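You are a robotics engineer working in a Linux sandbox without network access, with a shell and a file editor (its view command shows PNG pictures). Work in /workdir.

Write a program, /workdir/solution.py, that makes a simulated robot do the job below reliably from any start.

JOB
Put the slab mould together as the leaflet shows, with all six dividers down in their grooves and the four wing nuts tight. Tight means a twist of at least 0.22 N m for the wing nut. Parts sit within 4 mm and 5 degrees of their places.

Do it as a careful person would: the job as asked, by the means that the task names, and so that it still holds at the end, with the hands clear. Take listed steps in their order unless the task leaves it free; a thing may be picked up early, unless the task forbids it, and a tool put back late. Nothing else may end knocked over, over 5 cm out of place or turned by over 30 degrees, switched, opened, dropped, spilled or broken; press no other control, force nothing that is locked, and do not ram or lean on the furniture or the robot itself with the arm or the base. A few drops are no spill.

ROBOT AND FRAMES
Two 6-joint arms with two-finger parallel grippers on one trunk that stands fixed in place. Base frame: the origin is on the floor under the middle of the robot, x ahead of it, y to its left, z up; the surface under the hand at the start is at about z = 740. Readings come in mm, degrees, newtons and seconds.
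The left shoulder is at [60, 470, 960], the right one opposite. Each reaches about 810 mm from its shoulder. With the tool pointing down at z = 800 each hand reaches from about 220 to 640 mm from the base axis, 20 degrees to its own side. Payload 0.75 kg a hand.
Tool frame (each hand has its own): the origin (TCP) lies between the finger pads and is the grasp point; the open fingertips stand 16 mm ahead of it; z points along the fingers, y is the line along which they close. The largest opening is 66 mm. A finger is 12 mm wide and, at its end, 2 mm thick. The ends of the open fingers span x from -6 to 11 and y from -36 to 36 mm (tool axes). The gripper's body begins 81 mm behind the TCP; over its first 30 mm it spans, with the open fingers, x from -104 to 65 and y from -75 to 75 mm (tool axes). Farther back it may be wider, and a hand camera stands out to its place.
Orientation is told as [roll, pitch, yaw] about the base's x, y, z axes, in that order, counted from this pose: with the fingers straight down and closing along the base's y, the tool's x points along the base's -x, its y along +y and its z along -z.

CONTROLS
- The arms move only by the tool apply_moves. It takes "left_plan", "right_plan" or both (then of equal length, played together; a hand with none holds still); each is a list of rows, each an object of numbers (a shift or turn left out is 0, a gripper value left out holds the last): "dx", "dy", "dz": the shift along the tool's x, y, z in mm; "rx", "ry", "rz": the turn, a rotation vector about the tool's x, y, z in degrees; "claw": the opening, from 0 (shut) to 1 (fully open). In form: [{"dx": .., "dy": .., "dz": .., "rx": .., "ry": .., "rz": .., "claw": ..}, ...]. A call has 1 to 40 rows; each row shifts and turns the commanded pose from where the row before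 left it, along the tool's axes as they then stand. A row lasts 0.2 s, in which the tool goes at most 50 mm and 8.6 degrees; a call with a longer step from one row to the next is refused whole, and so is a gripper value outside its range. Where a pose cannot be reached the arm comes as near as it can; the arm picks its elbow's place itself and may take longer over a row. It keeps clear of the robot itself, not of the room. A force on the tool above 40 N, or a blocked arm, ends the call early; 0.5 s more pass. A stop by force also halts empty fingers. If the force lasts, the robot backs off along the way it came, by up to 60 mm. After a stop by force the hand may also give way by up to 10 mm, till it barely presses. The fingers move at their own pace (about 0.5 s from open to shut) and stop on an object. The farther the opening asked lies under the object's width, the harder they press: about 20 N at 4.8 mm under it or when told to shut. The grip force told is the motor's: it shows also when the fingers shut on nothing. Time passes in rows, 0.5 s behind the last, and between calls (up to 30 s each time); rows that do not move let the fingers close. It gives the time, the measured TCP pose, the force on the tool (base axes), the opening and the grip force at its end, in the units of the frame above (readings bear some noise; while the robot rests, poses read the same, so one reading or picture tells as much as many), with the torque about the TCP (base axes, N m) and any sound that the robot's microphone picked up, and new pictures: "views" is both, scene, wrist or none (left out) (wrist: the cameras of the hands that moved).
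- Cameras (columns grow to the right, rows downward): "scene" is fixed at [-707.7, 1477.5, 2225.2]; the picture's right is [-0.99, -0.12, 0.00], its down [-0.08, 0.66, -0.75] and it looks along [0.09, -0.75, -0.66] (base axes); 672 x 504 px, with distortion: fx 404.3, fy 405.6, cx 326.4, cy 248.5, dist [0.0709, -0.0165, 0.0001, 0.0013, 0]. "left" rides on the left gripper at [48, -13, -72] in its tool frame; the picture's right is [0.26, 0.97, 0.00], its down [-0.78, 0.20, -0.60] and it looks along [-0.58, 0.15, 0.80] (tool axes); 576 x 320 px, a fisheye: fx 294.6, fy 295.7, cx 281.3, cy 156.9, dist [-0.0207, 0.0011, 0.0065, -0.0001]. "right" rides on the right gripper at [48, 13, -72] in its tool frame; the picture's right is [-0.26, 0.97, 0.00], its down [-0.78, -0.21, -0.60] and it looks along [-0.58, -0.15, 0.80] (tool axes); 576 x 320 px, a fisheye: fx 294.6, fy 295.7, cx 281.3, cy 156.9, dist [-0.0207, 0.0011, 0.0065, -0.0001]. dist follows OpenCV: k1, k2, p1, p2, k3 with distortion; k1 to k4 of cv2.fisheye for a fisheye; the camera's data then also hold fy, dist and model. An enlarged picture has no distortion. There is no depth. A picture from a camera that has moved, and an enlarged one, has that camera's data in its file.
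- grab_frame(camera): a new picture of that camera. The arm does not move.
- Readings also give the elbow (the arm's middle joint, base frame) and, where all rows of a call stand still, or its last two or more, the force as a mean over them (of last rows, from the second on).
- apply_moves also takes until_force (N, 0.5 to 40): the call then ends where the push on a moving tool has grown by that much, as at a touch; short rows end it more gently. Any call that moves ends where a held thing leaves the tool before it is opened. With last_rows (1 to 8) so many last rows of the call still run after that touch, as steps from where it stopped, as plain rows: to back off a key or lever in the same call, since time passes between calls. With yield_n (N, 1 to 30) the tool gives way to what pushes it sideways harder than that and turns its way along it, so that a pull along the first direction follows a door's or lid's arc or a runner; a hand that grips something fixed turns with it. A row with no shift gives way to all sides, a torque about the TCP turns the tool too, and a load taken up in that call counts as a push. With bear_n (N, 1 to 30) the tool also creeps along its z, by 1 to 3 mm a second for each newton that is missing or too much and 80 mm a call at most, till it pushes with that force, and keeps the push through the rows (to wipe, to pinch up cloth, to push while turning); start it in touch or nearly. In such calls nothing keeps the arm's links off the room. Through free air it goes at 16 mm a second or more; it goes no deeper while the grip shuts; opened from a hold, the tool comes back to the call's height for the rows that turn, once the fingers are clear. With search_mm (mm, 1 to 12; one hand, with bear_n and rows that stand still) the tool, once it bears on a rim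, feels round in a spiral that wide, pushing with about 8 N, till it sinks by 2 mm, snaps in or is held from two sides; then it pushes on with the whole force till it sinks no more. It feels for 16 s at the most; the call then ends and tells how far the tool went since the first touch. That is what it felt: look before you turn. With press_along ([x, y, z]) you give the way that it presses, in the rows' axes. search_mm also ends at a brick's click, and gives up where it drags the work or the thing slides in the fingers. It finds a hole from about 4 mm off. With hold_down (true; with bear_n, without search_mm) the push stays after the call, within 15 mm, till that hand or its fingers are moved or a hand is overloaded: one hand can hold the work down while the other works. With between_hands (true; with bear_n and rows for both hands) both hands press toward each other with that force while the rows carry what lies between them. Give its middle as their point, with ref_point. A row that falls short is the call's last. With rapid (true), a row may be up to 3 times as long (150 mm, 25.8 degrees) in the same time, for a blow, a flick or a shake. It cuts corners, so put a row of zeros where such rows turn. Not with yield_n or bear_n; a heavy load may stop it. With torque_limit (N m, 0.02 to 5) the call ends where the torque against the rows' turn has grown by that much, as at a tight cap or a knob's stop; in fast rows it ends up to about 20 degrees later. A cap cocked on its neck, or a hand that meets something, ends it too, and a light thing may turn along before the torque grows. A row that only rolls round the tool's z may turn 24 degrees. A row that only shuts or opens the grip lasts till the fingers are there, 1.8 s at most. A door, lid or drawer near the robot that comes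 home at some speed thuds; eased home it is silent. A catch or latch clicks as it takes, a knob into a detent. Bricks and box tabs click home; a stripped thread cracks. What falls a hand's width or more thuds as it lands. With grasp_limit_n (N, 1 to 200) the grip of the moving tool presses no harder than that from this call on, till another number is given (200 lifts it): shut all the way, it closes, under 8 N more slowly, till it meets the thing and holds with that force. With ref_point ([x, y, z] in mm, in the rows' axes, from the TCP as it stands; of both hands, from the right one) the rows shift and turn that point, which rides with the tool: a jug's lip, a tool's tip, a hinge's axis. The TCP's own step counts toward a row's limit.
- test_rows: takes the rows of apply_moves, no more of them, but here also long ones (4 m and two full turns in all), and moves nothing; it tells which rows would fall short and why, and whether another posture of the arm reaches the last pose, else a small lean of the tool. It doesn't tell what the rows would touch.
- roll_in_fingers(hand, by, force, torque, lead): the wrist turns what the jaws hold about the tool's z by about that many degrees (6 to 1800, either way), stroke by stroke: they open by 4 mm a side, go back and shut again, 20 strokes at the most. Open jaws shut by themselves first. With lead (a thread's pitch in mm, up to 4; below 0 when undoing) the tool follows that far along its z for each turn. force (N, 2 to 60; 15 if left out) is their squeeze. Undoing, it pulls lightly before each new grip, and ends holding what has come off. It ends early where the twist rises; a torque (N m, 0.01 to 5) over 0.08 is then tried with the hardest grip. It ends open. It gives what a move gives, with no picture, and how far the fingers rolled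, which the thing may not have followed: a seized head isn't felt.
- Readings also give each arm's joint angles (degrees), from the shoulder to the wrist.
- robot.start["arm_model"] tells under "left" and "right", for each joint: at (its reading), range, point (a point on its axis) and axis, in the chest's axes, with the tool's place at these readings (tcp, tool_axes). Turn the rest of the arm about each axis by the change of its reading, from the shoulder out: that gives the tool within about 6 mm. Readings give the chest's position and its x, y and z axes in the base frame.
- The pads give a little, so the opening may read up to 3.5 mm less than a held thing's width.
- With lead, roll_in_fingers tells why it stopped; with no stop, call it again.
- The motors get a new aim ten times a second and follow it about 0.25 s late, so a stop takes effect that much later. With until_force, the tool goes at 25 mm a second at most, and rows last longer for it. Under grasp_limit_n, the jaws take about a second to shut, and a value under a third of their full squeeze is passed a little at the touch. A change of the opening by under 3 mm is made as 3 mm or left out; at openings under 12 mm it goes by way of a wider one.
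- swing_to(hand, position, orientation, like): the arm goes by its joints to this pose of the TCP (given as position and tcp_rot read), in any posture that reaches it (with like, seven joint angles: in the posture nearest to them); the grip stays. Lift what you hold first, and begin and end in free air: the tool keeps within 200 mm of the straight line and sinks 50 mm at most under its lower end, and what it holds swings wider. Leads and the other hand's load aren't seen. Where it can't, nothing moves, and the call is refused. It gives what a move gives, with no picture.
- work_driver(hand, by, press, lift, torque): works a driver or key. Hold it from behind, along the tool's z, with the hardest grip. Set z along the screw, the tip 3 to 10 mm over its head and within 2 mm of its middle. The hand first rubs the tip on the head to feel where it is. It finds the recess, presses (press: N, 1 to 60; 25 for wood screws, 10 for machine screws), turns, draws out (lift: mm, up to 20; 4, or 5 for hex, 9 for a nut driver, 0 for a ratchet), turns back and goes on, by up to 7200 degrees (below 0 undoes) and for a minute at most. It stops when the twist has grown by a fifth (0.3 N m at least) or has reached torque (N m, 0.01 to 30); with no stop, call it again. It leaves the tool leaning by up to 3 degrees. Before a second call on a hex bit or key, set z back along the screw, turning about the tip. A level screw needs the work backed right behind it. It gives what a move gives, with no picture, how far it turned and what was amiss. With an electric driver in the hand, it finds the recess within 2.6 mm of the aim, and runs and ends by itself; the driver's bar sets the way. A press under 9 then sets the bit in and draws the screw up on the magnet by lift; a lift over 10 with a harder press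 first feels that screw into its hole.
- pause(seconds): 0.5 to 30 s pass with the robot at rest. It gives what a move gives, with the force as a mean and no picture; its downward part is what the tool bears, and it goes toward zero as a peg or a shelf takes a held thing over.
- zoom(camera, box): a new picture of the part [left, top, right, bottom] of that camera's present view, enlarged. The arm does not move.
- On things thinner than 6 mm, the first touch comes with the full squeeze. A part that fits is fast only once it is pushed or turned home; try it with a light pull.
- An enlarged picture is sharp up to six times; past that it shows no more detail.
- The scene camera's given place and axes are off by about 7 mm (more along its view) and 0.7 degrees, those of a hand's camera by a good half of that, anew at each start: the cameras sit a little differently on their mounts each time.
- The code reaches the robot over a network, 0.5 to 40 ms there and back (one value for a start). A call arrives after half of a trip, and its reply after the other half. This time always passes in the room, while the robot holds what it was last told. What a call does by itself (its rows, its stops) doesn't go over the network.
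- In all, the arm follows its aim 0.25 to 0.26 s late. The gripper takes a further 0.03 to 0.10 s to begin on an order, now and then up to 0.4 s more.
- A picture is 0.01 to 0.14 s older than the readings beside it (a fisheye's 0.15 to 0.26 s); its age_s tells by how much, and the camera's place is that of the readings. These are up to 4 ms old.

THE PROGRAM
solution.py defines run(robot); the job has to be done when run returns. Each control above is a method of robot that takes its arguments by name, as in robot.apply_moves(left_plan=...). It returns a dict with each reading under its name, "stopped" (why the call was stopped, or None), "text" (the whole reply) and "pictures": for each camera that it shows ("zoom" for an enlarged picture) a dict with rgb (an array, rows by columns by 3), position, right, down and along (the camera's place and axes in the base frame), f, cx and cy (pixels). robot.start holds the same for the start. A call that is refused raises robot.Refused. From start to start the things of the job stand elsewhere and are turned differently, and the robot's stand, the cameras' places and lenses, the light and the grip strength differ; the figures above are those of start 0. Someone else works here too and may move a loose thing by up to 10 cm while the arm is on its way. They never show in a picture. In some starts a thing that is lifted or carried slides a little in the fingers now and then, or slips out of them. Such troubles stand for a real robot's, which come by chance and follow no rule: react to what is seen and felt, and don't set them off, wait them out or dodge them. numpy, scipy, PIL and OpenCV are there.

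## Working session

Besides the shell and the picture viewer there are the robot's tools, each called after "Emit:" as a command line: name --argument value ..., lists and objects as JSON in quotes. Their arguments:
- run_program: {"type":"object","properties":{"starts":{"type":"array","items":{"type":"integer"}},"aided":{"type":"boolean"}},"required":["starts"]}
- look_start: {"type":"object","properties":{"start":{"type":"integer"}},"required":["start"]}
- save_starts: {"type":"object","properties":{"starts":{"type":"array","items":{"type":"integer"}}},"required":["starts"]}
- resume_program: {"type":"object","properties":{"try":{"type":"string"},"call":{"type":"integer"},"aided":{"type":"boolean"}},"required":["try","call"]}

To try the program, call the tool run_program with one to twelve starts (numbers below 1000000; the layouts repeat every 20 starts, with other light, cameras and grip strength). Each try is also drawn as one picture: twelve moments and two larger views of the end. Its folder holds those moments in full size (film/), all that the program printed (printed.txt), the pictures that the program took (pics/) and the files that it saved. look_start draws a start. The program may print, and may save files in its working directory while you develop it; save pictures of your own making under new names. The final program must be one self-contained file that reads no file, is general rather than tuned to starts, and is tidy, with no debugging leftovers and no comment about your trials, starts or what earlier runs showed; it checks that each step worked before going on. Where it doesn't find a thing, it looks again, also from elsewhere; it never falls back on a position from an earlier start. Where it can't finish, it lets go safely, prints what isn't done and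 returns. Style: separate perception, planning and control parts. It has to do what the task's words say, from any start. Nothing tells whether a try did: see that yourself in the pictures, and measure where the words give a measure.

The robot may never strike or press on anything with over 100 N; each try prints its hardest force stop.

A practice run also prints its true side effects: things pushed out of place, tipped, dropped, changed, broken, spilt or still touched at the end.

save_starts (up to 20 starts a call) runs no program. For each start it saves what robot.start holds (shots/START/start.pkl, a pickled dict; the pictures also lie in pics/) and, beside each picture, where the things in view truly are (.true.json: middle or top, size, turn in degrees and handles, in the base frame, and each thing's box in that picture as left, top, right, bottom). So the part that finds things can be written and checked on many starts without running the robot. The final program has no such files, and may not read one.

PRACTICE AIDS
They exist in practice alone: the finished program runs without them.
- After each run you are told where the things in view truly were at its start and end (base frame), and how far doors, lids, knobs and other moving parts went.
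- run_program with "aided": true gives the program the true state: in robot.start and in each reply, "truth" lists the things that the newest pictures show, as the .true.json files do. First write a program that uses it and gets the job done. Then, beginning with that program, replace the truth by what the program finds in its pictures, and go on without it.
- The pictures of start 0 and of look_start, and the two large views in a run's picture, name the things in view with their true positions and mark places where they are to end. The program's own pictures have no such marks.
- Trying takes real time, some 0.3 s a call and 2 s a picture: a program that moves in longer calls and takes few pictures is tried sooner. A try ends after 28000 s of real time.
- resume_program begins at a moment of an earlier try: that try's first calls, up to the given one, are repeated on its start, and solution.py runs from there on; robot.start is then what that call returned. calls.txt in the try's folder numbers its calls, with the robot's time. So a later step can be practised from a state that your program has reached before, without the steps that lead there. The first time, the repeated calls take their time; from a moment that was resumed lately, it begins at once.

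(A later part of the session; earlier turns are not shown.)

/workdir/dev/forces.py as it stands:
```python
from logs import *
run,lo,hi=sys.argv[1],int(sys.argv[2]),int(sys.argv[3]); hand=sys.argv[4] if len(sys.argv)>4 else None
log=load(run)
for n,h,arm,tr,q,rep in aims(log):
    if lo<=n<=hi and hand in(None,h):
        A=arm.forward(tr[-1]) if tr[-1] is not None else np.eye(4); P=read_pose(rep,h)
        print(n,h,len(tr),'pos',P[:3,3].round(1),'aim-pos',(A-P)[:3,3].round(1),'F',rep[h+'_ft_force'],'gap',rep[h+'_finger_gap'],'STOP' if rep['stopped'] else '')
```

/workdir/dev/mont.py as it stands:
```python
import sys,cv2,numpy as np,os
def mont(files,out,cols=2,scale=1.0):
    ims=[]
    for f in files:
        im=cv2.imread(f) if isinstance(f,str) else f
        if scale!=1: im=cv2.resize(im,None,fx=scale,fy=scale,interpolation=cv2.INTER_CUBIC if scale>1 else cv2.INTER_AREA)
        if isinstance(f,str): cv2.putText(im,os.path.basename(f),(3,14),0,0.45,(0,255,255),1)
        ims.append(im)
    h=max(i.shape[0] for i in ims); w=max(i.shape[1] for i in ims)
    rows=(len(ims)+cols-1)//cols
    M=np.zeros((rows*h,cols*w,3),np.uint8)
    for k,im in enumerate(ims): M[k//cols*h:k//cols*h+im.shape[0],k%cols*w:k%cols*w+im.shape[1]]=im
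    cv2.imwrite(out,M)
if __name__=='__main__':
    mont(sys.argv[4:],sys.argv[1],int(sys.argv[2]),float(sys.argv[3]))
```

```bash
cd /workdir; grep -v "   fit" runs/034_start221/trace.txt | awk -F'[# ]' '$2>=30 && $2<=130' | cut -c1-300; cd dev; python3 forces.py 034_start221 50 62 left; python3 forces.py 034_start221 92 125
```

```text
#39 front 337.5 back 727.4857413355026 ('base', array([536.7,  24.9])) ('wall holder', array([552.3, 381.7])) ('divider holder', array([ 525.6, -254. ]))
#39 CHECKPOINT  ['survey'] t 77.4
#42 spot [486. 308. 758.] nut #0 [485.5 308.7 762. ] tilt 0 yaw 1 roll -0 
#43 spot [486. 356. 758.] nut #1 [484.6 356.  762. ] tilt 0 yaw 1 roll -0 
#44 spot [420. 274. 758.] nut #2 [416.4 275.8 750.5] tilt 79 yaw -118 roll -22 
#45 spot [428. 356. 758.] nut #3 [427.3 354.9 762. ] tilt 0 yaw 1 roll -0 
#48 sight True nut #2 [416.3 276.2 751.2] tilt 79 yaw -118 roll -22  in tool [-69.   20.4 112.5] gap 65.9
#51 sight True nut #2 [415.7 276.4 750.3] tilt 79 yaw -118 roll -21  in tool [-64.6  21.9 115.7] gap 65.9
#51 == take left nut #2 wing askew 90 lean 19
#54 sight True nut #2 [415.8 276.1 750.8] tilt 80 yaw -118 roll -22  in tool [-25.1   3.9  59.1] gap 38.1
#57 sight True nut #2 [415.7 276.  750.9] tilt 80 yaw -118 roll -22  in tool [-12.5   1.7  13.7] gap 38.1
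#59 !! apply_moves: ['heard: thud, thud, thud']
#59 PRINT gathering the nuts: the left hand did not get hold of the nut #2
#59 CHECKPOINT trouble ['survey'] t 109.1
#63 spot [420. 126. 758.] None
#64 spot [490. 144. 758.] None
#65 spot [574. 156. 758.] None
#66 spot [540. 284. 758.] None
#69 spot [328. 186. 758.] None
#70 spot [328. 212. 758.] None
#71 spot [436. 136. 758.] None
#72 spot [390. 126. 758.] None
#73 spot [544. 284. 758.] None
#76 spot [548. 152. 758.] None
#77 spot [576. 158. 758.] None
#78 spot [662. 282. 758.] None
#81 spot [552. 156. 758.] None
#82 spot [484. 140. 758.] None
#85 spot [604. 160. 758.] None
#86 spot [490. 142. 758.] None
#87 spot [434. 138. 758.] None
#89 CHECKPOINT  ['gathering the nuts'] t 149.8
#104 !! apply_moves: ['stopped in row 6 (left hand): the held thing left the tool; the commanded pose is now the measured one']
#106 !! apply_moves: ['stopped in row 1 (left hand): the force on the tool passed its limit at 40 N (the readings are from after the stop); the commanded pose is now the measured one']
#109 hauled to [460.  70.  51.] at [472.  63.] 10.8 {'left': ((-139.0, 95.0), np.float64(-78.66107769234584), 12), 'right': ((-139.0, -95.0), np.float64(-43.3115747436546), 0)}
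52 left 26 pos [432.3 274.9 816. ] aim-pos [2.8 1.  3.2] F [0.8, -0.7, 2.5] gap 38.1 
55 left 3 pos [431.  275.8 795.4] aim-pos [2.1 1.  3.6] F [1.3, -0.3, 1.4] gap 38.1 
56 left 5 pos [425.7 278.6 769.7] aim-pos [ 1.  -3.1  4.1] F [0.9, 0.5, 2.1] gap 38.1 
58 left 2 pos [425.9 278.4 770.8] aim-pos [ 4.8 -6.6  5.9] F [-3.9, 3.3, 0.9] gap 38.1 
59 left 4 pos [425.9 278.1 770.6] aim-pos [ 4.8 -6.3  6.1] F [-2.9, 3.4, 0.8] gap 0.0 
60 left 12 pos [424.8 278.  850.3] aim-pos [ 5.6 -6.2 17.5] F [-0.6, 0.3, -3.0] gap 0.0 
61 left 16 pos [394.8 250.5 978.5] aim-pos [ 3.6 -1.9  8.4] F [-4.6, 4.0, -1.6] gap 65.8 
94 left 3 pos [393.5  96.8 837.3] aim-pos [ 3.3 -1.5  4. ] F [-0.4, -0.4, 2.3] gap 43.7 
95 left 5 pos [394.1  95.2 809.7] aim-pos [-1.3 -4.1  4.7] F [0.4, 0.4, 3.0] gap 43.7 
96 left 2 pos [391.6  96.  807.3] aim-pos [ 1.7 -6.2 17. ] F [5.0, -4.7, -1.6] gap 43.7 
97 left 2 pos [391.7  95.9 808.5] aim-pos [ 7.6 -4.6 20.4] F [2.2, -3.9, -2.9] gap 43.7 
98 right 3 pos [423.2 -87.4 833.3] aim-pos [3.7 0.5 6.5] F [1.5, 1.7, 1.6] gap 44.0 
99 right 5 pos [423.7 -86.5 809.4] aim-pos [-0.4  2.3  4.3] F [1.6, 0.7, 2.5] gap 44.0 
100 right 2 pos [422.7 -87.6 808. ] aim-pos [ 0.7  3.6 11.1] F [3.8, 3.5, -0.3] gap 44.0 
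101 left 4 pos [391.6  95.7 809.5] aim-pos [ 7.7 -4.4 19.4] F [3.0, -5.1, -0.1] gap 5.6 
101 right 4 pos [422.7 -88.1 807.8] aim-pos [ 0.7  4.1 11.3] F [-0.3, -0.2, 0.9] gap 5.6 
102 left 6 pos [362.4 109.7 809.7] aim-pos [ -6.9 -10.8  14.9] F [7.4, -3.8, -0.5] gap 5.8 
102 right 6 pos [397.3 -74.9 805. ] aim-pos [-4.8 10.9 16.7] F [4.8, 3.4, -1.5] gap 5.8 
103 left 6 pos [338.8 124.6 810.1] aim-pos [-8.3 -9.9 13.1] F [8.9, -4.1, 0.3] gap 5.8 
103 right 6 pos [371.5 -60.9 803.1] aim-pos [-5.  11.7 18.6] F [5.4, 3.3, -1.6] gap 5.8 
104 left 6 pos [307.4 140.2 809.7] aim-pos [-2.1 -9.7 12.1] F [-1.7, 2.2, -0.2] gap 0.0 STOP
104 right 6 pos [351.6 -49.7 802.5] aim-pos [-11.1  15.3  19.1] F [1.4, 1.9, 0.7] gap 5.6 STOP
105 left 1 pos [308.8 137.2 816.7] aim-pos [ 1.5 -3.4  8.6] F [-0.3, 0.2, -3.9] gap 0.0 
105 right 1 pos [351.7 -49.8 802.7] aim-pos [ 0.6  4.4 13.2] F [4.1, 5.2, -6.8] gap 5.6 
106 left 3 pos [295.5 132.2 818. ] aim-pos [14.8  1.6  7.3] F [-7.6, 2.2, 7.6] gap 38.7 STOP
106 right 3 pos [354.8 -51.2 802.8] aim-pos [-2.5  5.8 13.1] F [1.5, 0.9, -0.5] gap 43.7 STOP
107 left 6 pos [307.3 136.6 906.8] aim-pos [-10.1 -10.8   9.9] F [0.4, 0.3, -2.7] gap 1.4 
107 right 6 pos [350.6 -48.4 888.1] aim-pos [ 4.1  2.9 11.3] F [-0.2, 0.2, -3.2] gap 43.5 
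110 left 17 pos [294.  467.9 982.1] aim-pos [-2.7 -3.3  5.4] F [4.5, -0.6, 0.8] gap 65.9 
110 right 17 pos [ 294.  -461.1  982.1] aim-pos [-0.4 -3.3 -0.3] F [3.9, 0.5, 1.2] gap 65.6 
113 left 17 pos [595.3 180.7 856.2] aim-pos [ 2.7 -6.4 13.3] F [-9.3, 4.6, 1.0] gap 44.0 
113 right 17 pos [351.1 -49.8 853.8] aim-pos [2.9 5.9 8.9] F [-4.2, -6.6, 0.4] gap 43.5 
116 left 3 pos [604.9 176.8 837.3] aim-pos [ 5.8 -0.1 11.5] F [-6.8, 2.2, 0.8] gap 44.0 
117 left 5 pos [603.9 178.3 807.4] aim-pos [4.  1.2 9.3] F [-0.4, -0.8, 1.8] gap 44.0 
118 left 2 pos [602.9 178.6 806.3] aim-pos [ 6.4 -1.3 24. ] F [10.2, -4.1, -2.4] gap 44.0 
119 left 2 pos [604.9 178.3 808.9] aim-pos [ 7.4 -3.4 28.7] F [10.8, -3.7, -2.2] gap 44.0 
120 right 3 pos [357.3 -46.2 834.4] aim-pos [ 3.9 -1.6  4.1] F [0.1, 1.2, 1.5] gap 43.5 
121 right 2 pos [357.5 -48.4 834.2] aim-pos [ 4.1 -0.4 11.5] F [2.8, 3.6, -0.1] gap 43.5 
122 right 5 pos [357.5 -49.8 806.5] aim-pos [-0.5  2.2  4.1] F [-0.1, 1.0, 1.4] gap 43.5 
123 left 4 pos [603.9 178.4 809.7] aim-pos [ 8.4 -3.5 27.9] F [9.4, -5.3, 0.7] gap 5.8 
123 right 4 pos [356.8 -49.6 806.1] aim-pos [0.2 2.  4.5] F [0.0, 0.4, 5.5] gap 5.8 
124 left 7 pos [569.6 190.4 808.3] aim-pos [ -1.  -11.7  22.7] F [10.8, -3.4, 0.9] gap 5.8 
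124 right 7 pos [330.5 -47.2 805.7] aim-pos [-14.   12.9  14.8] F [8.9, 5.3, -0.8] gap 5.8 
125 left 7 pos [541.5 209.4 807.3] aim-pos [ 5.5  0.3 21.2] F [9.7, -5.0, 0.9] gap 5.8 
125 right 7 pos [338.7 -60.5 804.9] aim-pos [17.3 -6.7 15.5] F [0.5, 9.2, -1.4] gap 5.8 
```

```bash
cd /workdir; sed -n 110,175p src/l_grips.py; cat src/p_haul.py; ls runs/034_start221 | grep -E "^o00[4-6]"; python3 dev/mont.py /tmp/m1.jpg 2 1 runs/034_start221/o0053_0.jpg runs/034_start221/o0054_0.jpg runs/034_start221/o0057_0.jpg runs/034_start221/o0051_0.jpg; sed -n 1,110p src/b_shapes.py
```

```text
    places = {"side": (0, 35, 50), "end": (0, 15, 50), "long": (0, 46, 92), "short": (0, 12, 50, 70)}[kind]
    for along, face, heading, lean, beyond in itertools.product(
            {sign * x for x in places for sign in (-1, 1)}, (-90, 90), (0, 180), range(-24, 25, 12), (6.0, 1.3)):
        flat = shift(along, 0, HEIGHT / 2) @ rot_x(face)
        yield (20 + 0.3 * abs(along) + 0.4 * abs(lean) - 2 * beyond,
               flat @ tool_pose((0, 0, -beyond), heading, lean) @ shift(-PAD[0], 0, -TIP_Z))
    if kind != "side":
        for depth, aside in itertools.product((13, 22, 31), (0, -4, 4)):
            for strain, grip in outward_grips(LENGTH[kind] / 2 - 7, range(40, 81, 10), depth):
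                yield 30 + strain + abs(aside), shift(y=aside) @ grip


def discredit(belief, T):
    """The extra cost of a tool pose that is like one in which a grip has failed."""
    return 25.0 * sum(norm((T - failed)[:3, 3]) < 8 and (T * failed)[:3, :3].sum() > 2.9
                      for failed in belief.failed_grips)


def access(belief, room, hand, T, gap, rises, margins=ROOMY):
    """How unhandy it is to work at a pose and at these heights above it; inf where it can't be done."""
    spare = np.inf
    for rise in rises:
        spare = min(spare, ease(belief, hand, raised(T, rise)))
        if spare < margins[0]:
            return np.inf
    clear = room.clearance(apply(T, hand_points(gap)))
    return np.inf if clear < margins[1] else 0.7 * max(22 - spare, 0) + 2 * max(6 - clear, 0) + discredit(belief, T)


def floor_access(belief, room, hand, T, gap):
    """The same for a pose whose fingertips may come down to the floor, though not close beside a step in it."""
    spare = min(ease(belief, hand, raised(T, rise)) for rise in (0, 45))
    if spare < 0:
        return np.inf
    points = hand_points(gap)
    z, points = points[:, 2], apply(T, points)
    tips, fingers, palm = (room.clearance(points[part]) for part in (z > 5, (z < 5) & (z > -60), z < -60))
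    if tips < -0.8 or fingers < 1.0 or palm < 5:
        return np.inf
    beside = room.clearance(points[z > -60] + 5 * UP)
    return (0.7 * max(22 - spare, 0) + 1.2 * max(16 - palm, 0) + 4 * max(4 - beside, 0) ** 2
            + discredit(belief, T))


def seating_cost(belief, room, hand, kind, seat, grip, margins=ROOMY):
    """The cost of seating a part with a grip, and the better way round for it."""
    rises = (0, entry_height(kind) + ENTRY_HOVER)
    return cheapest((access(belief, room, hand, seat @ turn @ grip, THICKNESS[kind] + 10, rises, margins), turn)
                    for turn in seat_turns(kind))


def seating_turn(belief, name, seat):
    """The way round in which a part can be seated as it is held; None if it needs another grip."""
    kind, grip = belief.bodies[name].kind, inv(belief.bodies[name].local)
    if pinched(grip) == FACES and abs(apply(grip, PAD)[0]) < max(SEATING_PLACES[kind]) + 14:
        room, hand = Room(belief), belief.carrier(name)
        cost, turn = cheapest(seating_cost(belief, room, hand, kind, seat, shift(x=play) @ grip, TIGHT)
                              for play in (0, -2, 2))
        return turn if cost < np.inf else None


def seating_holds(belief, room, kind, seat):
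    """Holds (cost, hand, grip) with which a part can be seated."""
    return ranked((strain + seating_cost(belief, room, hand, kind, seat, grip)[0], hand, grip)
                  for (strain, grip), hand in itertools.product(seating_grips(kind), HANDS))

# ----------------------------------------------------------------------------
# Control: hauling the base
# ----------------------------------------------------------------------------

STUD_WIDTH = 6.0


def haul(hands, path, grips):
    """Take two studs and draw the base along the places (x, y, yaw) of a path."""
    belief = hands.belief

    def poses():
        T = belief.pose("base")
        return {hand: stud_grip((*T[:2, 3], yaw_of(T)), *grips[hand]) for hand in HANDS}

    hands.park(*HANDS)
    hands.travel({hand: shift(z=60) @ T for hand, T in poses().items()}, dict.fromkeys(HANDS, 44))
    for hand in HANDS:
        hands.look(hand)
    for hand, T in poses().items():
        hands.approach(hand, T, 1.5)
    hands.play({}, dict.fromkeys(HANDS, 0), 4)
    held = all(abs(belief.gap[hand] - STUD_WIDTH) < 2.5 for hand in HANDS)
    if held:
        before = {hand: inv(belief.pose(hand)) @ belief.pose("base") @ shift(*grips[hand][0], STUD_GRIP_Z)
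                  for hand in HANDS}
        for first in range(0, len(path) - 1, 4):
            part = path[first:first + 5]
            targets = {hand: [stud_grip(place, *grips[hand]) for place in part[1:]] for hand in HANDS}
            push = dict(zip(HANDS, haul_forces(part[0], part[-1], [grips[hand][0] for hand in HANDS])))
            if not hands.move({hand: hands.line(hand, *targets[hand]) for hand in HANDS}, speed=7, touching=True,
                              push=push, rest=0):
                break
        a, b = (np.array([*grips[hand][0], 0]) for hand in HANDS)
        p, q = ((belief.pose(hand) @ before[hand])[:3, 3] for hand in HANDS)
        T = planar(*(p + q)[:2] / 2, TABLE_Z, bearing(p, q) - bearing(a, b)) @ shift(*-(a + b) / 2)
        belief.put("base", "base", None, T, (4, 4, 0, 0, 0, 1.5))
        hands.move({hand: hands.line(hand, belief.pose(hand)) for hand in HANDS}, touching=True, rest=0)
    hands.play({}, dict.fromkeys(HANDS, 44), 3)
    hands.move({hand: hands.line(hand, hands.above(hand, 80)) for hand in HANDS})
    belief.loosen("base", (1.5, 1.5, 0, 0, 0, 0.5))
    for hand in HANDS:
        hands.look(hand)
    if not held:
        raise Trouble("a hand missed its stud")
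o0041_0.jpg
o0042_0.jpg
o0043_0.jpg
o0044_0.jpg
o0045_0.jpg
o0047_0.jpg
o0048_0.jpg
o0050_0.jpg
o0051_0.jpg
o0053_0.jpg
o0054_0.jpg
o0057_0.jpg
o0062_0.jpg
o0068_0.jpg
# ----------------------------------------------------------------------------
# Geometry: the things as meshes
# ----------------------------------------------------------------------------

TABLE_Z = 740.0
BASE_SIZE = (320.0, 226.0, 18.0)
STUD_U, STUD_V, STUD_TOP = 139.0, 95.0, 80.0
HEIGHT = 50.0
MOULD_TOP = BASE_SIZE[2] + HEIGHT
HOLDER_FLOOR = 10.0
END_U = 119.0
LONG_V = 29.0
SHORT_U = (-69.0, -23.0, 23.0, 69.0)
GROOVE_DEPTH, END_GROOVE, GROOVE = 6.0, 13.5, 5.5
SLOT, SLOT_DEPTH, LEAD_IN, CORNER = 5.8, 25.7, 2.0, 2.0
LENGTH = {"side": 304.0, "end": 179.0, "long": 235.0, "short": 179.0}
THICKNESS = {"side": 20.0, "end": 12.0, "long": 4.0, "short": 4.0}
LOOSE = (*LENGTH, "nut")
HUB_RADIUS, HUB_HEIGHT, BORE_RADIUS, WING_THICKNESS, WING_SPAN = 8.5, 12.0, 3.25, 5.7, 40.0
WING = [(6.0, 2.6), (13.8, 4.4), (19.8, 12.0), (19.8, 20.2), (18.8, 22.7), (16.5, 23.8), (12.2, 23.8), (10.0, 22.6),
        (6.0, 12.0)]
NUT_MIDDLE = np.array([0.0, 0.0, 12.0])
TIP_Z = 15.5
MAX_GAP = 66.0

# Colour of an upward face, and how much darker (in log brightness) an upright one is.
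MATERIALS = {
    "table": ((135, 148, 150), 0.0),
    "base": ((238, 208, 135), 0.6),
    "holder": ((205, 172, 102), 0.45),
    "side": ((250, 218, 135), 0.7),
    "sink": ((200, 170, 95), 0.0),
    "end": ((188, 138, 92), 0.6),
    "long": ((245, 243, 238), 0.45),
    "short": ((120, 165, 198), 0.65),
    "steel": ((150, 140, 118), 0.0),
    "nut": ((58, 60, 63), 0.0),
    "bore": ((22, 20, 18), 0.0),
    "robot": ((38, 36, 34), 0.0),
}


def tones(rgb, floor=12.0):
    """Log brightness, red against green and blue against both."""
    r, g, b = np.moveaxis(np.log(np.asarray(rgb, np.float32) + np.float32(floor)), -1, 0)
    return np.stack([0.3 * r + 0.55 * g + 0.15 * b, r - g, b - (r + g) / 2], -1)


def triangulate(ring):
    """Ear clipping of a flat ring of points."""
    normal = np.cross(ring, np.roll(ring, -1, 0)).sum(0)
    left, out = list(range(len(ring))), []
    while len(left) > 2:
        for k in range(len(left)):
            ear = [left[k - 1], left[k], left[(k + 1) % len(left)]]
            a, b, c = ring[ear]
            rest = ring[[i for i in left if i not in ear]]
            sides = [np.cross(q - p, rest - p) @ normal > -1e-6 for p, q in ((a, b), (b, c), (c, a))]
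            if np.cross(b - a, c - b) @ normal > 1e-6 and not np.all(sides, 0).any():
                out.append(ear)
                left.pop(k)
                break
        else:
            break
    return out


class Mesh:
    """Triangles that hide and collide, and edges that are looked for in pictures."""

    def __init__(self):
        self.tris, self.tri_look, self.edges, self.solids = [], [], [], []

    def loft(self, low, high, material, blur=0.05, solid=True):
        """Add the solid between two rings. blur: how ill-defined its edges are (None: not sought)."""
        low, high = np.array(low, float), np.array(high, float)
        if np.cross(low, np.roll(low, -1, 0)).sum(0) @ (high - low).mean(0) < 0:
            low, high = low[::-1], high[::-1]
        low2, high2 = np.roll(low, -1, 0), np.roll(high, -1, 0)
        wall = unit(np.cross(high2 - low, high - low2))
        cap = unit(np.cross(low, low2).sum(0))
        ears = np.array(triangulate(low))
        tris = [*np.stack([low, low2, high2], 1), *np.stack([low, high2, high], 1),
                *high[ears], *low[ears[:, ::-1]]]
        colour, shade = MATERIALS[material]
        self.tris += tris
        self.tri_look += [np.r_[tones(colour), shade]] * len(tris)
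        if blur is not None:
            for i in range(len(low)):
                self.edges += [(low[i], low2[i], wall[i], -cap, blur), (high[i], high2[i], wall[i], cap, blur),
                               (low[i], high[i], wall[i], wall[i - 1], blur)]
        if solid:
            both = np.r_[low, high]
            self.solids.append((both.min(0), both.max(0)))
        return self

    def upright(self, outline, z0, z1, material, **how):
        return self.loft([(x, y, z0) for x, y in outline], [(x, y, z1) for x, y in outline], material, **how)

    def plate(self, outline, thickness, material, **how):
        return self.loft([(x, -thickness / 2, z) for x, z in outline],
                         [(x, thickness / 2, z) for x, z in outline], material, **how)

    def box(self, xs, ys, zs, material, **how):
        return self.upright(rectangle(xs, ys), *zs, material, **how)

    def done(self):
        self.tris, self.tri_look = np.array(self.tris), np.array(self.tri_look)
        self.normals = unit(np.cross(self.tris[:, 1] - self.tris[:, 0], self.tris[:, 2] - self.tris[:, 0]))
        corners = self.tris.reshape(-1, 3)
```

View /tmp/m1.jpg

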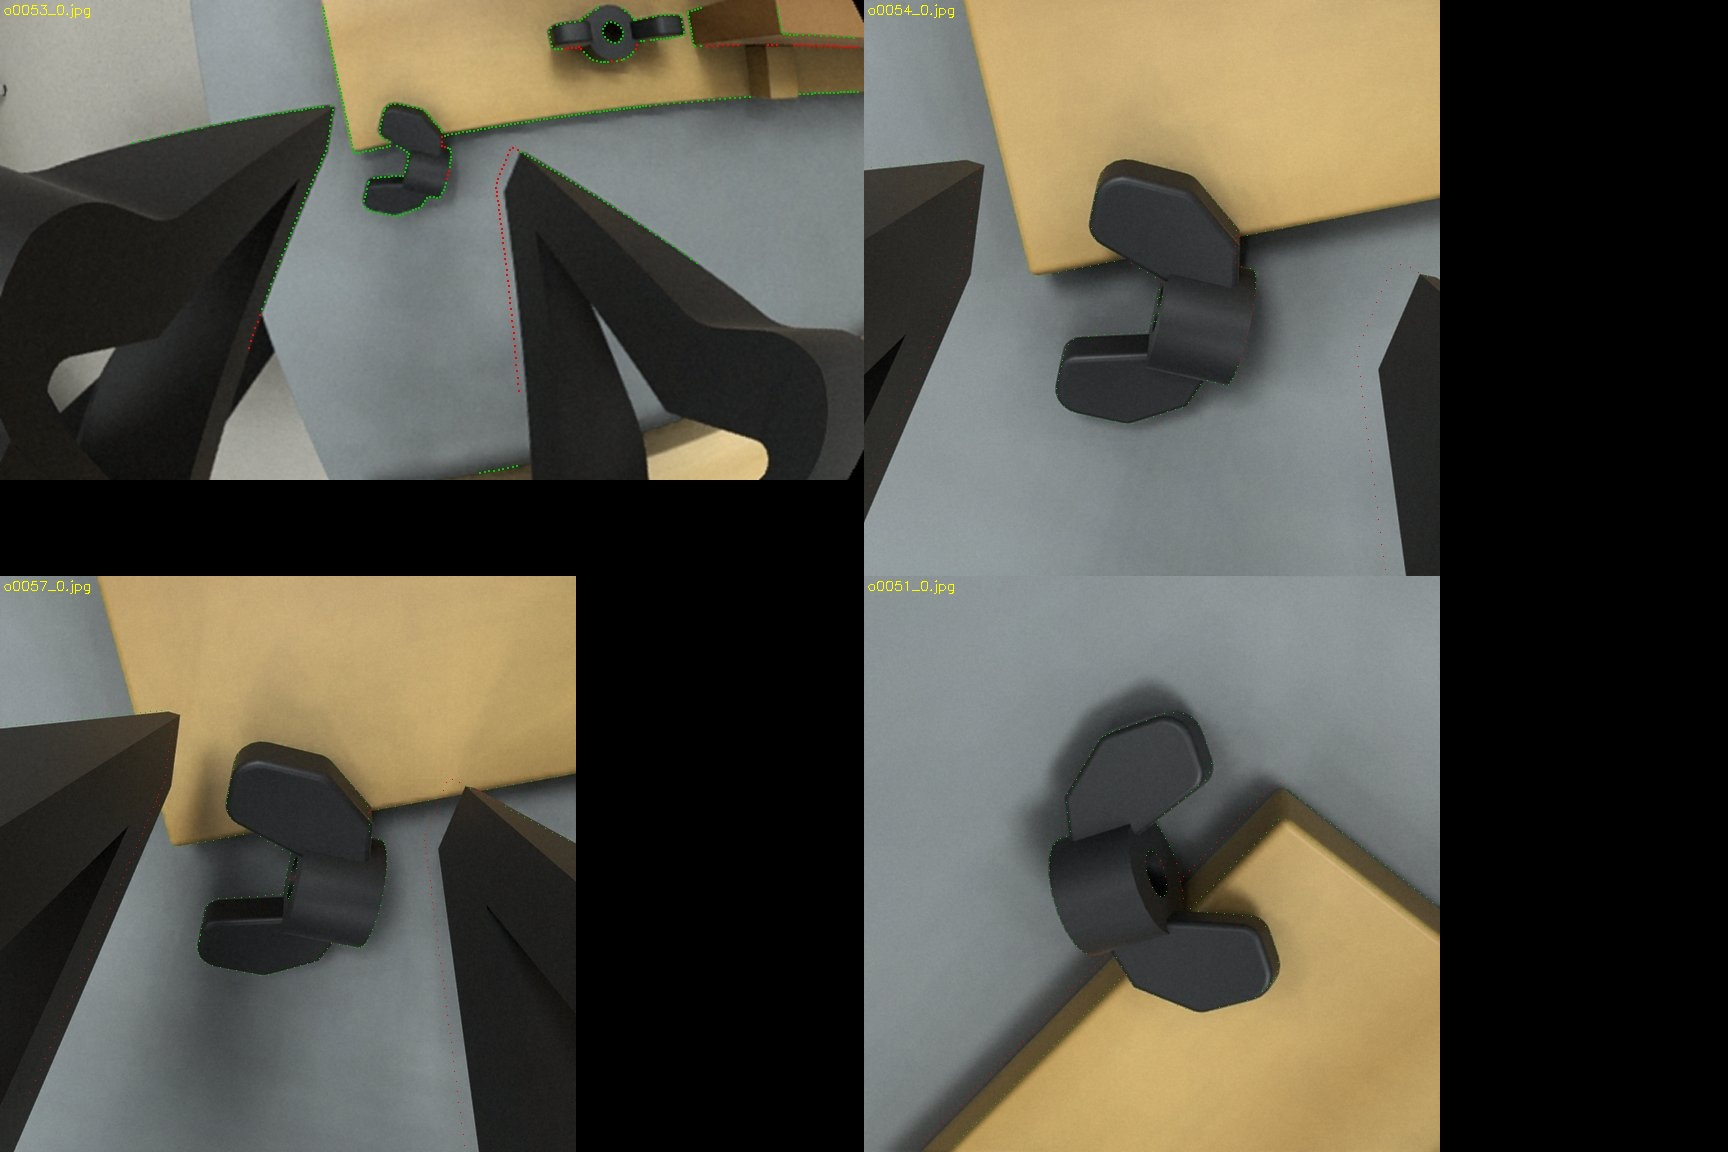

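```bash
cd /workdir; ls runs/034_start221 | grep -E "^o0" | head -8 | tr '\n' ' '; cat src/d_belief.py src/e_vision.py; sed -n 175,238p src/b_shapes.py
```

```text
o0000_0.jpg o0001_0.jpg o0007_0.jpg o0009_0.jpg o0011_0.jpg o0013_0.jpg o0015_0.jpg o0018_0.jpg # ----------------------------------------------------------------------------
# Perception: what is believed about the things and the arms' errors
# ----------------------------------------------------------------------------

OFFSET_SPREAD = np.array([1.5, 1.5, 1.5, 3.0, 2.5, 3.0])
SAG_SPREAD = np.array([1.0, 1.0, 1.5, 1.5])
SLACK_SPREAD = np.array([0.3, 0.3, 0.3, 0.5, 0.5, 0.5])
MOUNT_SPREAD = (3.0, 3.0, 3.0, 0.4, 0.4, 0.4)


class Body:
    """A thing, its pose in its parent's frame (a body, a hand or None) and its rows in the state."""

    def __init__(self, kind, rows):
        self.kind, self.rows = kind, rows
        self.mesh = MESHES.get(kind)
        self.parent, self.local, self.known = None, np.eye(4), False


class Belief:
    """One Gaussian over the arms' joint errors, the cameras' mounts and all poses."""

    def __init__(self, start):
        self.arms = {hand: Arm(start, hand) for hand in HANDS}
        self.mean, self.cov = np.zeros(0), np.zeros((0, 0))
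        self.bodies, self.rows, self.joints, self.gap = {}, {}, {}, {}
        self.front, self.back = 200.0, 1000.0
        self.failed_grips, self.false_alarms = [], []
        for hand in HANDS:
            self.rows[hand] = self._grow(np.r_[OFFSET_SPREAD, SAG_SPREAD, SLACK_SPREAD])
            self.joints[hand] = self.arms[hand].read(start)
            mount = inv(read_pose(start, hand)) @ camera_pose(start["pictures"][hand])
            self.put(hand + " camera", "camera", hand, mount, MOUNT_SPREAD)
            self.put(hand + " palm", "palm", hand, np.eye(4), np.zeros(6))
        self.follow(start)

    def _grow(self, spread):
        rows = len(self.mean) + np.arange(len(spread))
        self.mean = np.r_[self.mean, np.zeros(len(spread))]
        self.cov = np.pad(self.cov, (0, len(spread)))
        self.cov[rows, rows] = np.square(spread)
        return rows

    def put(self, name, kind, parent, local, spread):
        """Start a body's estimate afresh."""
        if name not in self.bodies:
            self.bodies[name] = Body(kind, self._grow(np.zeros(6)))
        body = self.bodies[name]
        body.parent, body.local, body.known = parent, local, True
        self.cov[body.rows, :] = self.cov[:, body.rows] = 0
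        self.cov[body.rows, body.rows] = np.square(spread)

    def put_as_seen(self, name, kind, T, camera, spread):
        """Start the estimate of a thing on a level surface that shares the error of the camera that saw it."""
        self.put(name, kind, None, T, np.zeros(6))
        eye, twist = self.frame(camera)
        ray = (T - eye)[:3, 3]
        moved = twist[:3] + np.cross(twist[3:].T, T[:3, 3]).T
        moved -= np.outer(ray, moved[2] / ray[2])
        change = np.eye(len(self.mean))
        change[self.bodies[name].rows] = np.r_[T[:3, :3].T @ moved, np.outer(T[2, :3], twist[5] / RAD)]
        self.cov = change @ self.cov @ change.T
        self.loosen(name, spread)

    def loosen(self, name, spread, about=(0, 0, 0)):
        """Allow for an unseen motion of the body, in its own axes, that turns it about one of its points."""
        rows = self.bodies[name].rows
        root = np.linalg.solve(adjoint(np.eye(4)), adjoint(shift(*about))) * spread
        self.cov[np.ix_(rows, rows)] += root @ root.T

    def forget(self, name):
        """Count a body as lost; its pose stays the last one known."""
        self.attach(name, None)
        self.bodies[name].known = False

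    def children(self, name):
        return [other for other, body in self.bodies.items() if body.parent == name and body.known]

    def copy(self):
        """A belief of its own, to try an idea on."""
        twin = copy.copy(self)
        twin.mean, twin.cov, twin.joints, twin.gap = self.mean.copy(), self.cov.copy(), {**self.joints}, {**self.gap}
        twin.bodies = {name: copy.copy(body) for name, body in self.bodies.items()}
        return twin

    def adopt(self, twin):
        vars(self).update(vars(twin))

    def attach(self, name, parent):
        """Let the body ride with another parent from now on, where it is."""
        body = self.bodies[name]
        T, twist = self.frame(name)
        above, above_twist = self.frame(parent)
        change = np.eye(len(self.mean))
        change[body.rows] = np.linalg.solve(adjoint(T), twist - above_twist)
        self.cov = change @ self.cov @ change.T
        body.parent, body.local = parent, inv(above) @ T

    def follow(self, reply):
        """Take new readings: a joint that has moved has a new share of slack."""
        for hand in HANDS:
            q = self.arms[hand].read(reply)
            keep = np.exp(-np.abs(q - self.joints[hand]) / 6.0 - 0.002)
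            rows = self.rows[hand][10:]
            self.mean[rows] *= keep
            self.cov[rows, :] *= keep[:, None]
            self.cov[:, rows] *= keep
            self.cov[rows, rows] += (1 - keep ** 2) * SLACK_SPREAD ** 2
            self.joints[hand], self.gap[hand] = q, reply[hand + "_finger_gap"]
            for sign, kind in ((1, "finger+"), (-1, "finger-")):
                self.put(f"{hand} {kind}", kind, hand, shift(y=sign * self.gap[hand] / 2), (0, 0.1, 0, 0, 0, 0))
            frames = self.arms[hand].frames(q)
            self.put(hand + " forearm", "forearm", hand, inv(frames[5]) @ frames[2], np.zeros(6))

    def error_terms(self, hand, q):
        """How the joints' true angles depart from the readings q, per unit of the arm's rows."""
        load = self.arms[hand].load(q)
        sag = np.zeros((6, 4))
        sag[1:5] = np.diag([0.4 * load[0, 1] + 0.3 * load[1, 1] + 0.5 * load[2, 1],
                            0.4 * load[1, 2] + 0.6 * load[2, 2], 3 * load[2, 3], 3 * load[2, 4]])
        return np.c_[np.eye(6), sag, np.eye(6)]

    def true_joints(self, hand, q):
        return q + self.error_terms(hand, q) @ self.mean[self.rows[hand]]

    def readings_for(self, hand, T):
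        """What the joints read when the tool truly has this pose; None beyond reach."""
        true = q = self.arms[hand].inverse(T)
        if true is not None:
            q = 2 * true - self.true_joints(hand, true)
        return q

    def frame(self, name, step=None):
        """World pose of a body or hand, and its twist per unit of each state; step: a trial change."""
        twist = np.zeros((6, len(self.mean)))
        if name is None:
            return np.eye(4), twist
        if name in HANDS:
            rows, q = self.rows[name], self.joints[name]
            terms = self.error_terms(name, q)
            q = q + terms @ (self.mean[rows] + (0 if step is None else step[rows]))
            twist[:, rows] = self.arms[name].twists(q) @ terms
            return self.arms[name].forward(q), twist
        body = self.bodies[name]
        above, twist = self.frame(body.parent, step)
        T = above @ body.local
        if step is not None:
            T = T @ to_pose(step[body.rows])
        twist[:, body.rows] += adjoint(T)
        return T, twist

    def pose(self, name):
        if name is None:
            return np.eye(4)
        if name in HANDS:
            return self.arms[name].forward(self.true_joints(name, self.joints[name]))
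        return self.pose(self.bodies[name].parent) @ self.bodies[name].local

    def commit(self, step, cov):
        self.mean += step
        self.cov = (cov + cov.T) / 2
        for body in self.bodies.values():
            body.local = body.local @ to_pose(step[body.rows])
            self.mean[body.rows] = 0

    def carrier(self, name):
        """The hand that a body rides with, if any."""
        while name is not None and name not in HANDS:
            name = self.bodies[name].parent
        return name

    def visible(self):
        """The bodies with a mesh whose place is known."""
        return [name for name, body in self.bodies.items() if body.known and body.mesh is not None
                and (body.parent not in self.bodies or self.bodies[body.parent].known)]


# ----------------------------------------------------------------------------
# Perception: fitting the meshes' edges to pictures
# ----------------------------------------------------------------------------

TABLE_TONE = tones(MATERIALS["table"][0])


def camera_pose(picture):
    u, _, vt = np.linalg.svd(np.c_[picture["right"], picture["down"], picture["along"]])
    T = shift(*picture["position"])
    T[:3, :3] = u @ vt
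    return T


class View:
    """A picture with its lens."""

    def __init__(self, picture, camera):
        self.camera = camera + " camera"
        self.rgb = np.asarray(picture["rgb"])
        self.size = np.array(self.rgb.shape[1::-1])
        self.focal = np.array([picture["f"], picture.get("fy", picture["f"])])
        self.centre = np.array([picture["cx"], picture["cy"]])
        self.model, self.dist = picture.get("model"), picture.get("dist")
        self.level = max(np.percentile(self.rgb[::4, ::4, 1], 75), 4.0)
        self.tones = tones(self.rgb, max(0.08 * self.level, 4.0))

    def project(self, points):
        """Pixels of points that are given in the camera's frame."""
        xy, z, k = points[..., :2], points[..., 2:], self.dist
        if self.model == "fisheye":
            r = norm(xy)[..., None] + 1e-9
            t = np.minimum(np.arctan2(r, z), 1.5)
            flat = xy / r * t * (1 + t ** 2 * (k[0] + t ** 2 * (k[1] + t ** 2 * (k[2] + t ** 2 * k[3]))))
        else:
            flat = xy / np.maximum(z, 1e-3)
            if k is not None:
                r2 = np.minimum((flat ** 2).sum(-1, keepdims=True), 2.0)
                x, y = flat[..., :1], flat[..., 1:]
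                flat = flat * (1 + r2 * (k[0] + r2 * (k[1] + r2 * k[4]))) + np.concatenate(
                    [2 * k[2] * x * y + k[3] * (r2 + 2 * x * x), k[2] * (r2 + 2 * y * y) + 2 * k[3] * x * y], -1)
        return flat * self.focal + self.centre

    def inside(self, pixels, border=2):
        return ((pixels > border) & (pixels < self.size - 1 - border)).all(-1)

    def read(self, pixels, image=None):
        """The picture's tones at these pixels (rows by columns by 2)."""
        return cv2.remap(self.tones if image is None else image, pixels.astype(np.float32), None,
                         cv2.INTER_LINEAR, borderMode=cv2.BORDER_REPLICATE)


def cast(origin, rays, placed):
    """Distance to, expected tone of and index of the first of the placed (mesh, pose) on each ray."""
    depth = np.full(len(rays), 1e5)
    tone = np.tile(TABLE_TONE, (len(rays), 1))
    owner = np.full(len(rays), -1)
    for index, (mesh, T) in enumerate(placed):
        eye, local = (origin - T[:3, 3]) @ T[:3, :3], rays @ T[:3, :3]
        with np.errstate(divide="ignore", invalid="ignore"):
            t0, t1 = (mesh.low - eye) / local, (mesh.high - eye) / local
        enter, leave = np.minimum(t0, t1).max(1), np.maximum(t0, t1).min(1)
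        near = np.flatnonzero((enter <= leave) & (leave > 0) & (enter < depth))
        facing = np.flatnonzero(((mesh.tris[:, 0] - eye) * mesh.normals).sum(1) < -1e-6)
        if not len(near) or not len(facing):
            continue
        tris, normals, local = mesh.tris[facing] - eye, mesh.normals[facing], local[near]
        hit = np.ones((len(near), len(facing)), bool)
        for k in range(3):
            hit &= local @ np.cross(tris[:, k], tris[:, (k + 1) % 3]).T <= 0
        distance = np.where(hit, (tris[:, 0] * normals).sum(1) / np.minimum(local @ normals.T, -1e-9), 1e6)
        first = distance.argmin(1)
        distance = distance[np.arange(len(near)), first]
        nearer = distance < depth[near]
        near, first = near[nearer], facing[first[nearer]]
        depth[near], owner[near] = distance[nearer], index
        tone[near] = mesh.tri_look[first, :3]
        tone[near, 0] -= mesh.tri_look[first, 3] * (1 - np.clip(mesh.normals[first] @ T[2, :3], 0, 1))
    return depth, tone, owner


class Edges:
    """Points on the edges that a view should show, with the contrast expected across each."""

    def __init__(self, view, frames, meshes, sought, spacing):
        camera, camera_twist = frames[view.camera]
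        back, origin = inv(camera), camera[:3, 3]
        rows = [np.zeros((0, 9))]
        for index, name in enumerate(meshes):
            if name not in sought:
                continue
            T, s = back @ frames[name][0], meshes[name].samples
            sight = s[:, :3] - inv(T)[:3, 3]
            s = s[np.minimum((sight * s[:, 6:9]).sum(1), (sight * s[:, 9:12]).sum(1)) < 0]
            points, along = apply(T, s[:, :3]), s[:, 3:6] @ T[:3, :3].T
            pixels = view.project(points)
            pitch = norm(view.project(points + 0.1 * along) - pixels) * 10 + 1e-6
            every = 2.0 ** np.clip(np.round(np.log2(spacing / pitch)), 0, 6)
            keep = view.inside(pixels, 4) & (points[:, 2] > 15) & (s[:, 14] % every == 0) & (pitch > 0.15)
            rows.append(np.c_[points, along, s[:, 12], index * 1000 + s[:, 13], np.full(len(s), index)][keep])
        rows = np.concatenate(rows)
        points = rows[:, :3]
        pixels = view.project(points)
        slope = np.stack([view.project(points + d) - pixels for d in 0.01 * np.eye(3)], -1) * 100
        tangent = unit(np.einsum("nij,nj->ni", slope, rows[:, 3:6]))
        normal = np.c_[-tangent[:, 1], tangent[:, 0]]
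        gradient = np.einsum("ni,nij->nj", normal, slope) @ camera[:3, :3].T
        world = apply(camera, points)
        pixel_step = gradient / (gradient ** 2).sum(1, keepdims=True)
        rays = unit(world - origin + np.array([-2.2, -0.15, 0.15, 2.2])[:, None, None] * pixel_step)
        placed = [(mesh, frames[name][0]) for name, mesh in meshes.items()]
        depth, tone, owner = cast(origin, rays.reshape(-1, 3), placed)
        depth, tone, owner = depth.reshape(4, -1), tone.reshape(4, -1, 3), owner.reshape(4, -1)
        contrast = tone[2] - tone[1]
        keep = ((depth[1:3].max(0) > norm(world - origin) - 0.6) & (owner[1:3] == rows[:, 8]).any(0)
                & (norm(contrast) > 0.13) & (norm(tone[0] - tone[1]) < 0.12) & (norm(tone[3] - tone[2]) < 0.12))
        names = np.array(list(meshes))
        self.view, self.name, self.edge = view, names[rows[keep, 8].astype(int)], rows[keep, 7].astype(int)
        self.pixels, self.normal, self.tangent = pixels[keep], normal[keep], tangent[keep]
        self.world, self.contrast, self.scale = world[keep], contrast[keep], norm(gradient[keep])
        self.blur = rows[keep, 6] * self.scale
        screw = np.c_[gradient, np.cross(world, gradient)][keep]
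        self.jacobian = np.zeros((len(screw), camera_twist.shape[1]))
        for name in set(self.name):
            self.jacobian[self.name == name] = screw[self.name == name] @ (frames[name][1] - camera_twist)

    def peaks(self, reach, count):
        """Offsets along the normals, and strengths, of the best edges of the expected kind."""
        if not len(self.pixels):
            return np.zeros((0, count)), np.zeros((0, count))
        steps = np.arange(-reach - 3, reach + 4)
        line = self.pixels[:, None] + steps[:, None] * self.normal[:, None]
        profile = sum(self.view.read(line + k * self.tangent[:, None]) for k in (-1.6, 0, 1.6)) / 3
        slope = ndimage.gaussian_filter1d(profile, 0.9, axis=1, order=1) * 3.0
        answer = np.einsum("nkc,nc->nk", slope, unit(self.contrast))
        before, here, after = answer[:, :-2], answer[:, 1:-1], answer[:, 2:]
        agreement = np.clip(here / (norm(slope[:, 1:-1]) + 1e-6), 0, 1)
        enough = 0.3 * norm(self.contrast)[:, None]
        strength = np.where((here > before) & (here >= after) & (here > 0.04) & self.view.inside(line[:, 1:-1]),
                            agreement ** 2 * here ** 2 / (here ** 2 + enough ** 2), 0)
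        offset = steps[1:-1] + 0.5 * (after - before) / np.maximum(2 * here - before - after, 1e-6)
        best = np.argsort(-strength, 1)[:, :count]
        return np.take_along_axis(offset, best, 1).clip(-reach - 3, reach + 3), np.take_along_axis(strength, best, 1)

    def weights(self):
        """Points on one edge share its bias, so many of them count for little more than a few."""
        _, which, counts = np.unique(self.edge, return_inverse=True, return_counts=True)
        return 1 / (0.4 ** 2 + counts[which] * (0.1 ** 2 + self.blur ** 2))


def pull(offsets, strengths, predicted, width):
    """Where the peaks within about a width draw each point, and how surely."""
    w = strengths * np.exp(-0.5 * ((offsets - predicted[..., None]) / width[..., None]) ** 2)
    total = w.sum(-1)
    return (w * offsets).sum(-1) / (total + 1e-9), total / (total + 0.15), w.max(-1)


def align(A, start, offsets, strengths, weights, blur, reach, tries):
    """Find z near zero (unit prior) so that A (z - start) meets the peaks. Gives z and the points' weights."""
    values, vectors = np.linalg.eigh(A.T @ A)
    basis = vectors[:, values > 4e-4]
    B, here = (A @ basis).astype(np.float32), A @ start
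    offsets, strengths = (offsets + here[:, None]).astype(np.float32), strengths.astype(np.float32)
    size = basis.shape[1]
    z = np.random.default_rng(0).normal(size=(tries, size)) * np.linspace(0.3, 1.2, tries)[:, None]
    z[0] = start @ basis
    final = np.hypot(0.8, blur).astype(np.float32)
    width = max(reach / (5.0 if tries > 1 else 3.0), 1.0)
    for stage in range(14):
        widths = np.maximum(width, final)
        target, sure, best = pull(offsets, strengths, z @ B.T, widths)
        if stage >= 3 and len(z) > 3:
            order = np.argsort(-(best.sum(1) - 0.5 * (z ** 2).sum(1)))[:max(3, len(z) * 2 // 3)]
            z, target, sure = z[order], target[order], sure[order]
        w = sure * weights / (1 + weights * 4 * (widths - final) ** 2)
        H = (w[:, None, :].astype(np.float32) * B.T) @ B + np.eye(size)
        z = np.linalg.solve(H, ((w * target) @ B)[..., None])[..., 0]
        width *= 0.75
    best = pull(offsets, strengths, z @ B.T, final)[2]
    k = np.argmax(best.sum(1) - 0.5 * (z ** 2).sum(1))
    return basis @ z[k], w[k], pull(offsets, strengths, B @ z[k], 1.5 * final)[2]


class Fit:
    """The change of the belief that best explains some views, and how well each body then shows."""

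    def __init__(self, belief, views, sought=None, tries=60):
        self.belief = belief
        meshes = {name: belief.bodies[name].mesh for name in belief.visible()}
        sought = set(meshes if sought is None else sought)
        values, vectors = np.linalg.eigh(belief.cov)
        root = vectors[:, values > 1e-10] * np.sqrt(values[values > 1e-10])
        z = np.zeros(root.shape[1])
        self.step, self.cov, self.seen, self.surprise = root @ z, belief.cov, {}, 0.0
        reach = None
        for stage in range(5):
            frames = {name: belief.frame(name, root @ z) for name in [*meshes, *(v.camera for v in views)]}
            self.edges = [Edges(view, frames, meshes, sought, 6.0 if stage else 9.0) for view in views]
            A = np.concatenate([e.jacobian for e in self.edges]) @ root
            if len(A) < 8:
                return
            wide = stage == 0 or reach > 12
            if stage == 0:
                reach = int(np.clip(2.5 * np.percentile(norm(A), 90), 5, 60))
            else:
                reach = max(4, reach // 3)
            offsets, strengths = (np.concatenate(x) for x in zip(*(e.peaks(reach, 3 + reach // 10)
                                                                   for e in self.edges)))
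            found, w, match = align(A, z, offsets, strengths, np.concatenate([e.weights() for e in self.edges]),
                                    np.concatenate([e.blur for e in self.edges]), reach,
                                    tries if stage == 0 and reach > 5 else 1)
            moved, z = np.percentile(np.abs(A @ (found - z)), 95), found
            if moved < 1.0 and not wide:
                break
        self.step, self.surprise = root @ z, z @ z
        self.cov = root @ np.linalg.solve(np.eye(len(z)) + (A.T * w) @ A, root.T)
        names = np.concatenate([e.name for e in self.edges])
        self.seen = {name: (int((names == name).sum()), float((match[names == name] > 0.25).mean()))
                     for name in set(names)}

    def commit(self):
        self.belief.commit(self.step, self.cov)


    bounds = sorted([-b, b] + [y + sign * (THICKNESS[kind] / 2 + 1) for kind, _, y in slots for sign in (-1, 1)])
    for x, ys in itertools.product(ribs, zip(bounds[::2], bounds[1::2])):
        mesh.box((x - 7, x + 7), ys, (HOLDER_FLOOR, 24.0), "holder", blur=None)
    return mesh.done()


def nut_mesh():
    mesh = Mesh().upright(circle(0, 0, HUB_RADIUS), 0, HUB_HEIGHT, "nut", blur=0.1)
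    mesh.upright(circle(0, 0, BORE_RADIUS, 16), -0.01, HUB_HEIGHT + 0.01, "bore", blur=0.1, solid=False)
    for sign in (-1, 1):
        mesh.plate([(sign * x, z) for x, z in WING], WING_THICKNESS, "nut", blur=0.25)
    return mesh.done()


# Sections of a finger: tool z, x from and to, inner and outer face from the half opening.
FINGER = [(TIP_Z, -1.9, 7.8, 0.0, 1.3), (-27.5, -17.0, 16.9, 4.2, 19.6), (-58.0, -28.0, 33.0, 6.5, 26.0)]
KNUCKLE = [((16, 31), (12, 27), (-58, -47)), ((-28, 33), (6.5, 34), (-76, -58))]
# Boxes of the gripper's rail, body, bracket and camera.
PALM = [((-24, 28), (-76, 76), (-102, -76)), ((-26, 30), (-26, 26), (-215, -102)),
        ((-106, -26), (-26, 26), (-145, -92)), ((28, 67), (-34, 34), (-111, -65))]


def finger_mesh(sign):
    rings = [[(x, sign * y, z) for x, y in rectangle((x0, x1), (y0, y1))] for z, x0, x1, y0, y1 in FINGER]
    mesh = Mesh().loft(rings[0], rings[1], "robot", blur=0.1).loft(rings[1], rings[2], "robot", blur=None)
    for xs, ys, zs in KNUCKLE:
        mesh.box(xs, sign * np.array(ys), zs, "robot", blur=None)
    return mesh.done()


def palm_mesh():
    mesh = Mesh()
    for xs, ys, zs in PALM:
        mesh.box(xs, ys, zs, "robot", blur=None)
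    return mesh.done()


def build_meshes():
    return {
        "base": base_mesh(),
        "side": wall_mesh("side", [(-END_U, END_GROOVE), (END_U, END_GROOVE)] + [(u, GROOVE) for u in SHORT_U]),
        "end": wall_mesh("end", [(-LONG_V, GROOVE), (LONG_V, GROOVE)]),
        "long": divider_mesh("long", SHORT_U, True),
        "short": divider_mesh("short", (-LONG_V, LONG_V), False),
        "nut": nut_mesh(),
        "wall holder": holder_mesh(WALL_HOLDER, WALL_SLOTS, (-5, 115)),
        "divider holder": holder_mesh(DIVIDER_HOLDER, DIVIDER_SLOTS, (-48, 48)),
        "finger+": finger_mesh(1),
        "finger-": finger_mesh(-1),
        "palm": palm_mesh(),
        "forearm": Mesh().box((-45, 45), (-45, 45), (-40, 350), "robot", blur=None).done(),
    }


# The holders' frames have x along the parts that stand in them. Slots: kind and place.
WALL_HOLDER, DIVIDER_HOLDER = (310.0, 190.0), (245.0, 236.0)
WALL_SLOTS = [("end", 55.0, -70.0), ("end", 55.0, -26.0), ("side", 0.0, 20.0), ("side", 0.0, 70.0)]
DIVIDER_SLOTS = [(kind, 0.0, y) for kind, y in zip(["long"] * 2 + ["short"] * 4, range(100, -101, -40))]

SLOTS = {"base": [], "wall holder": WALL_SLOTS, "divider holder": DIVIDER_SLOTS}

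MESHES = build_meshes()
```

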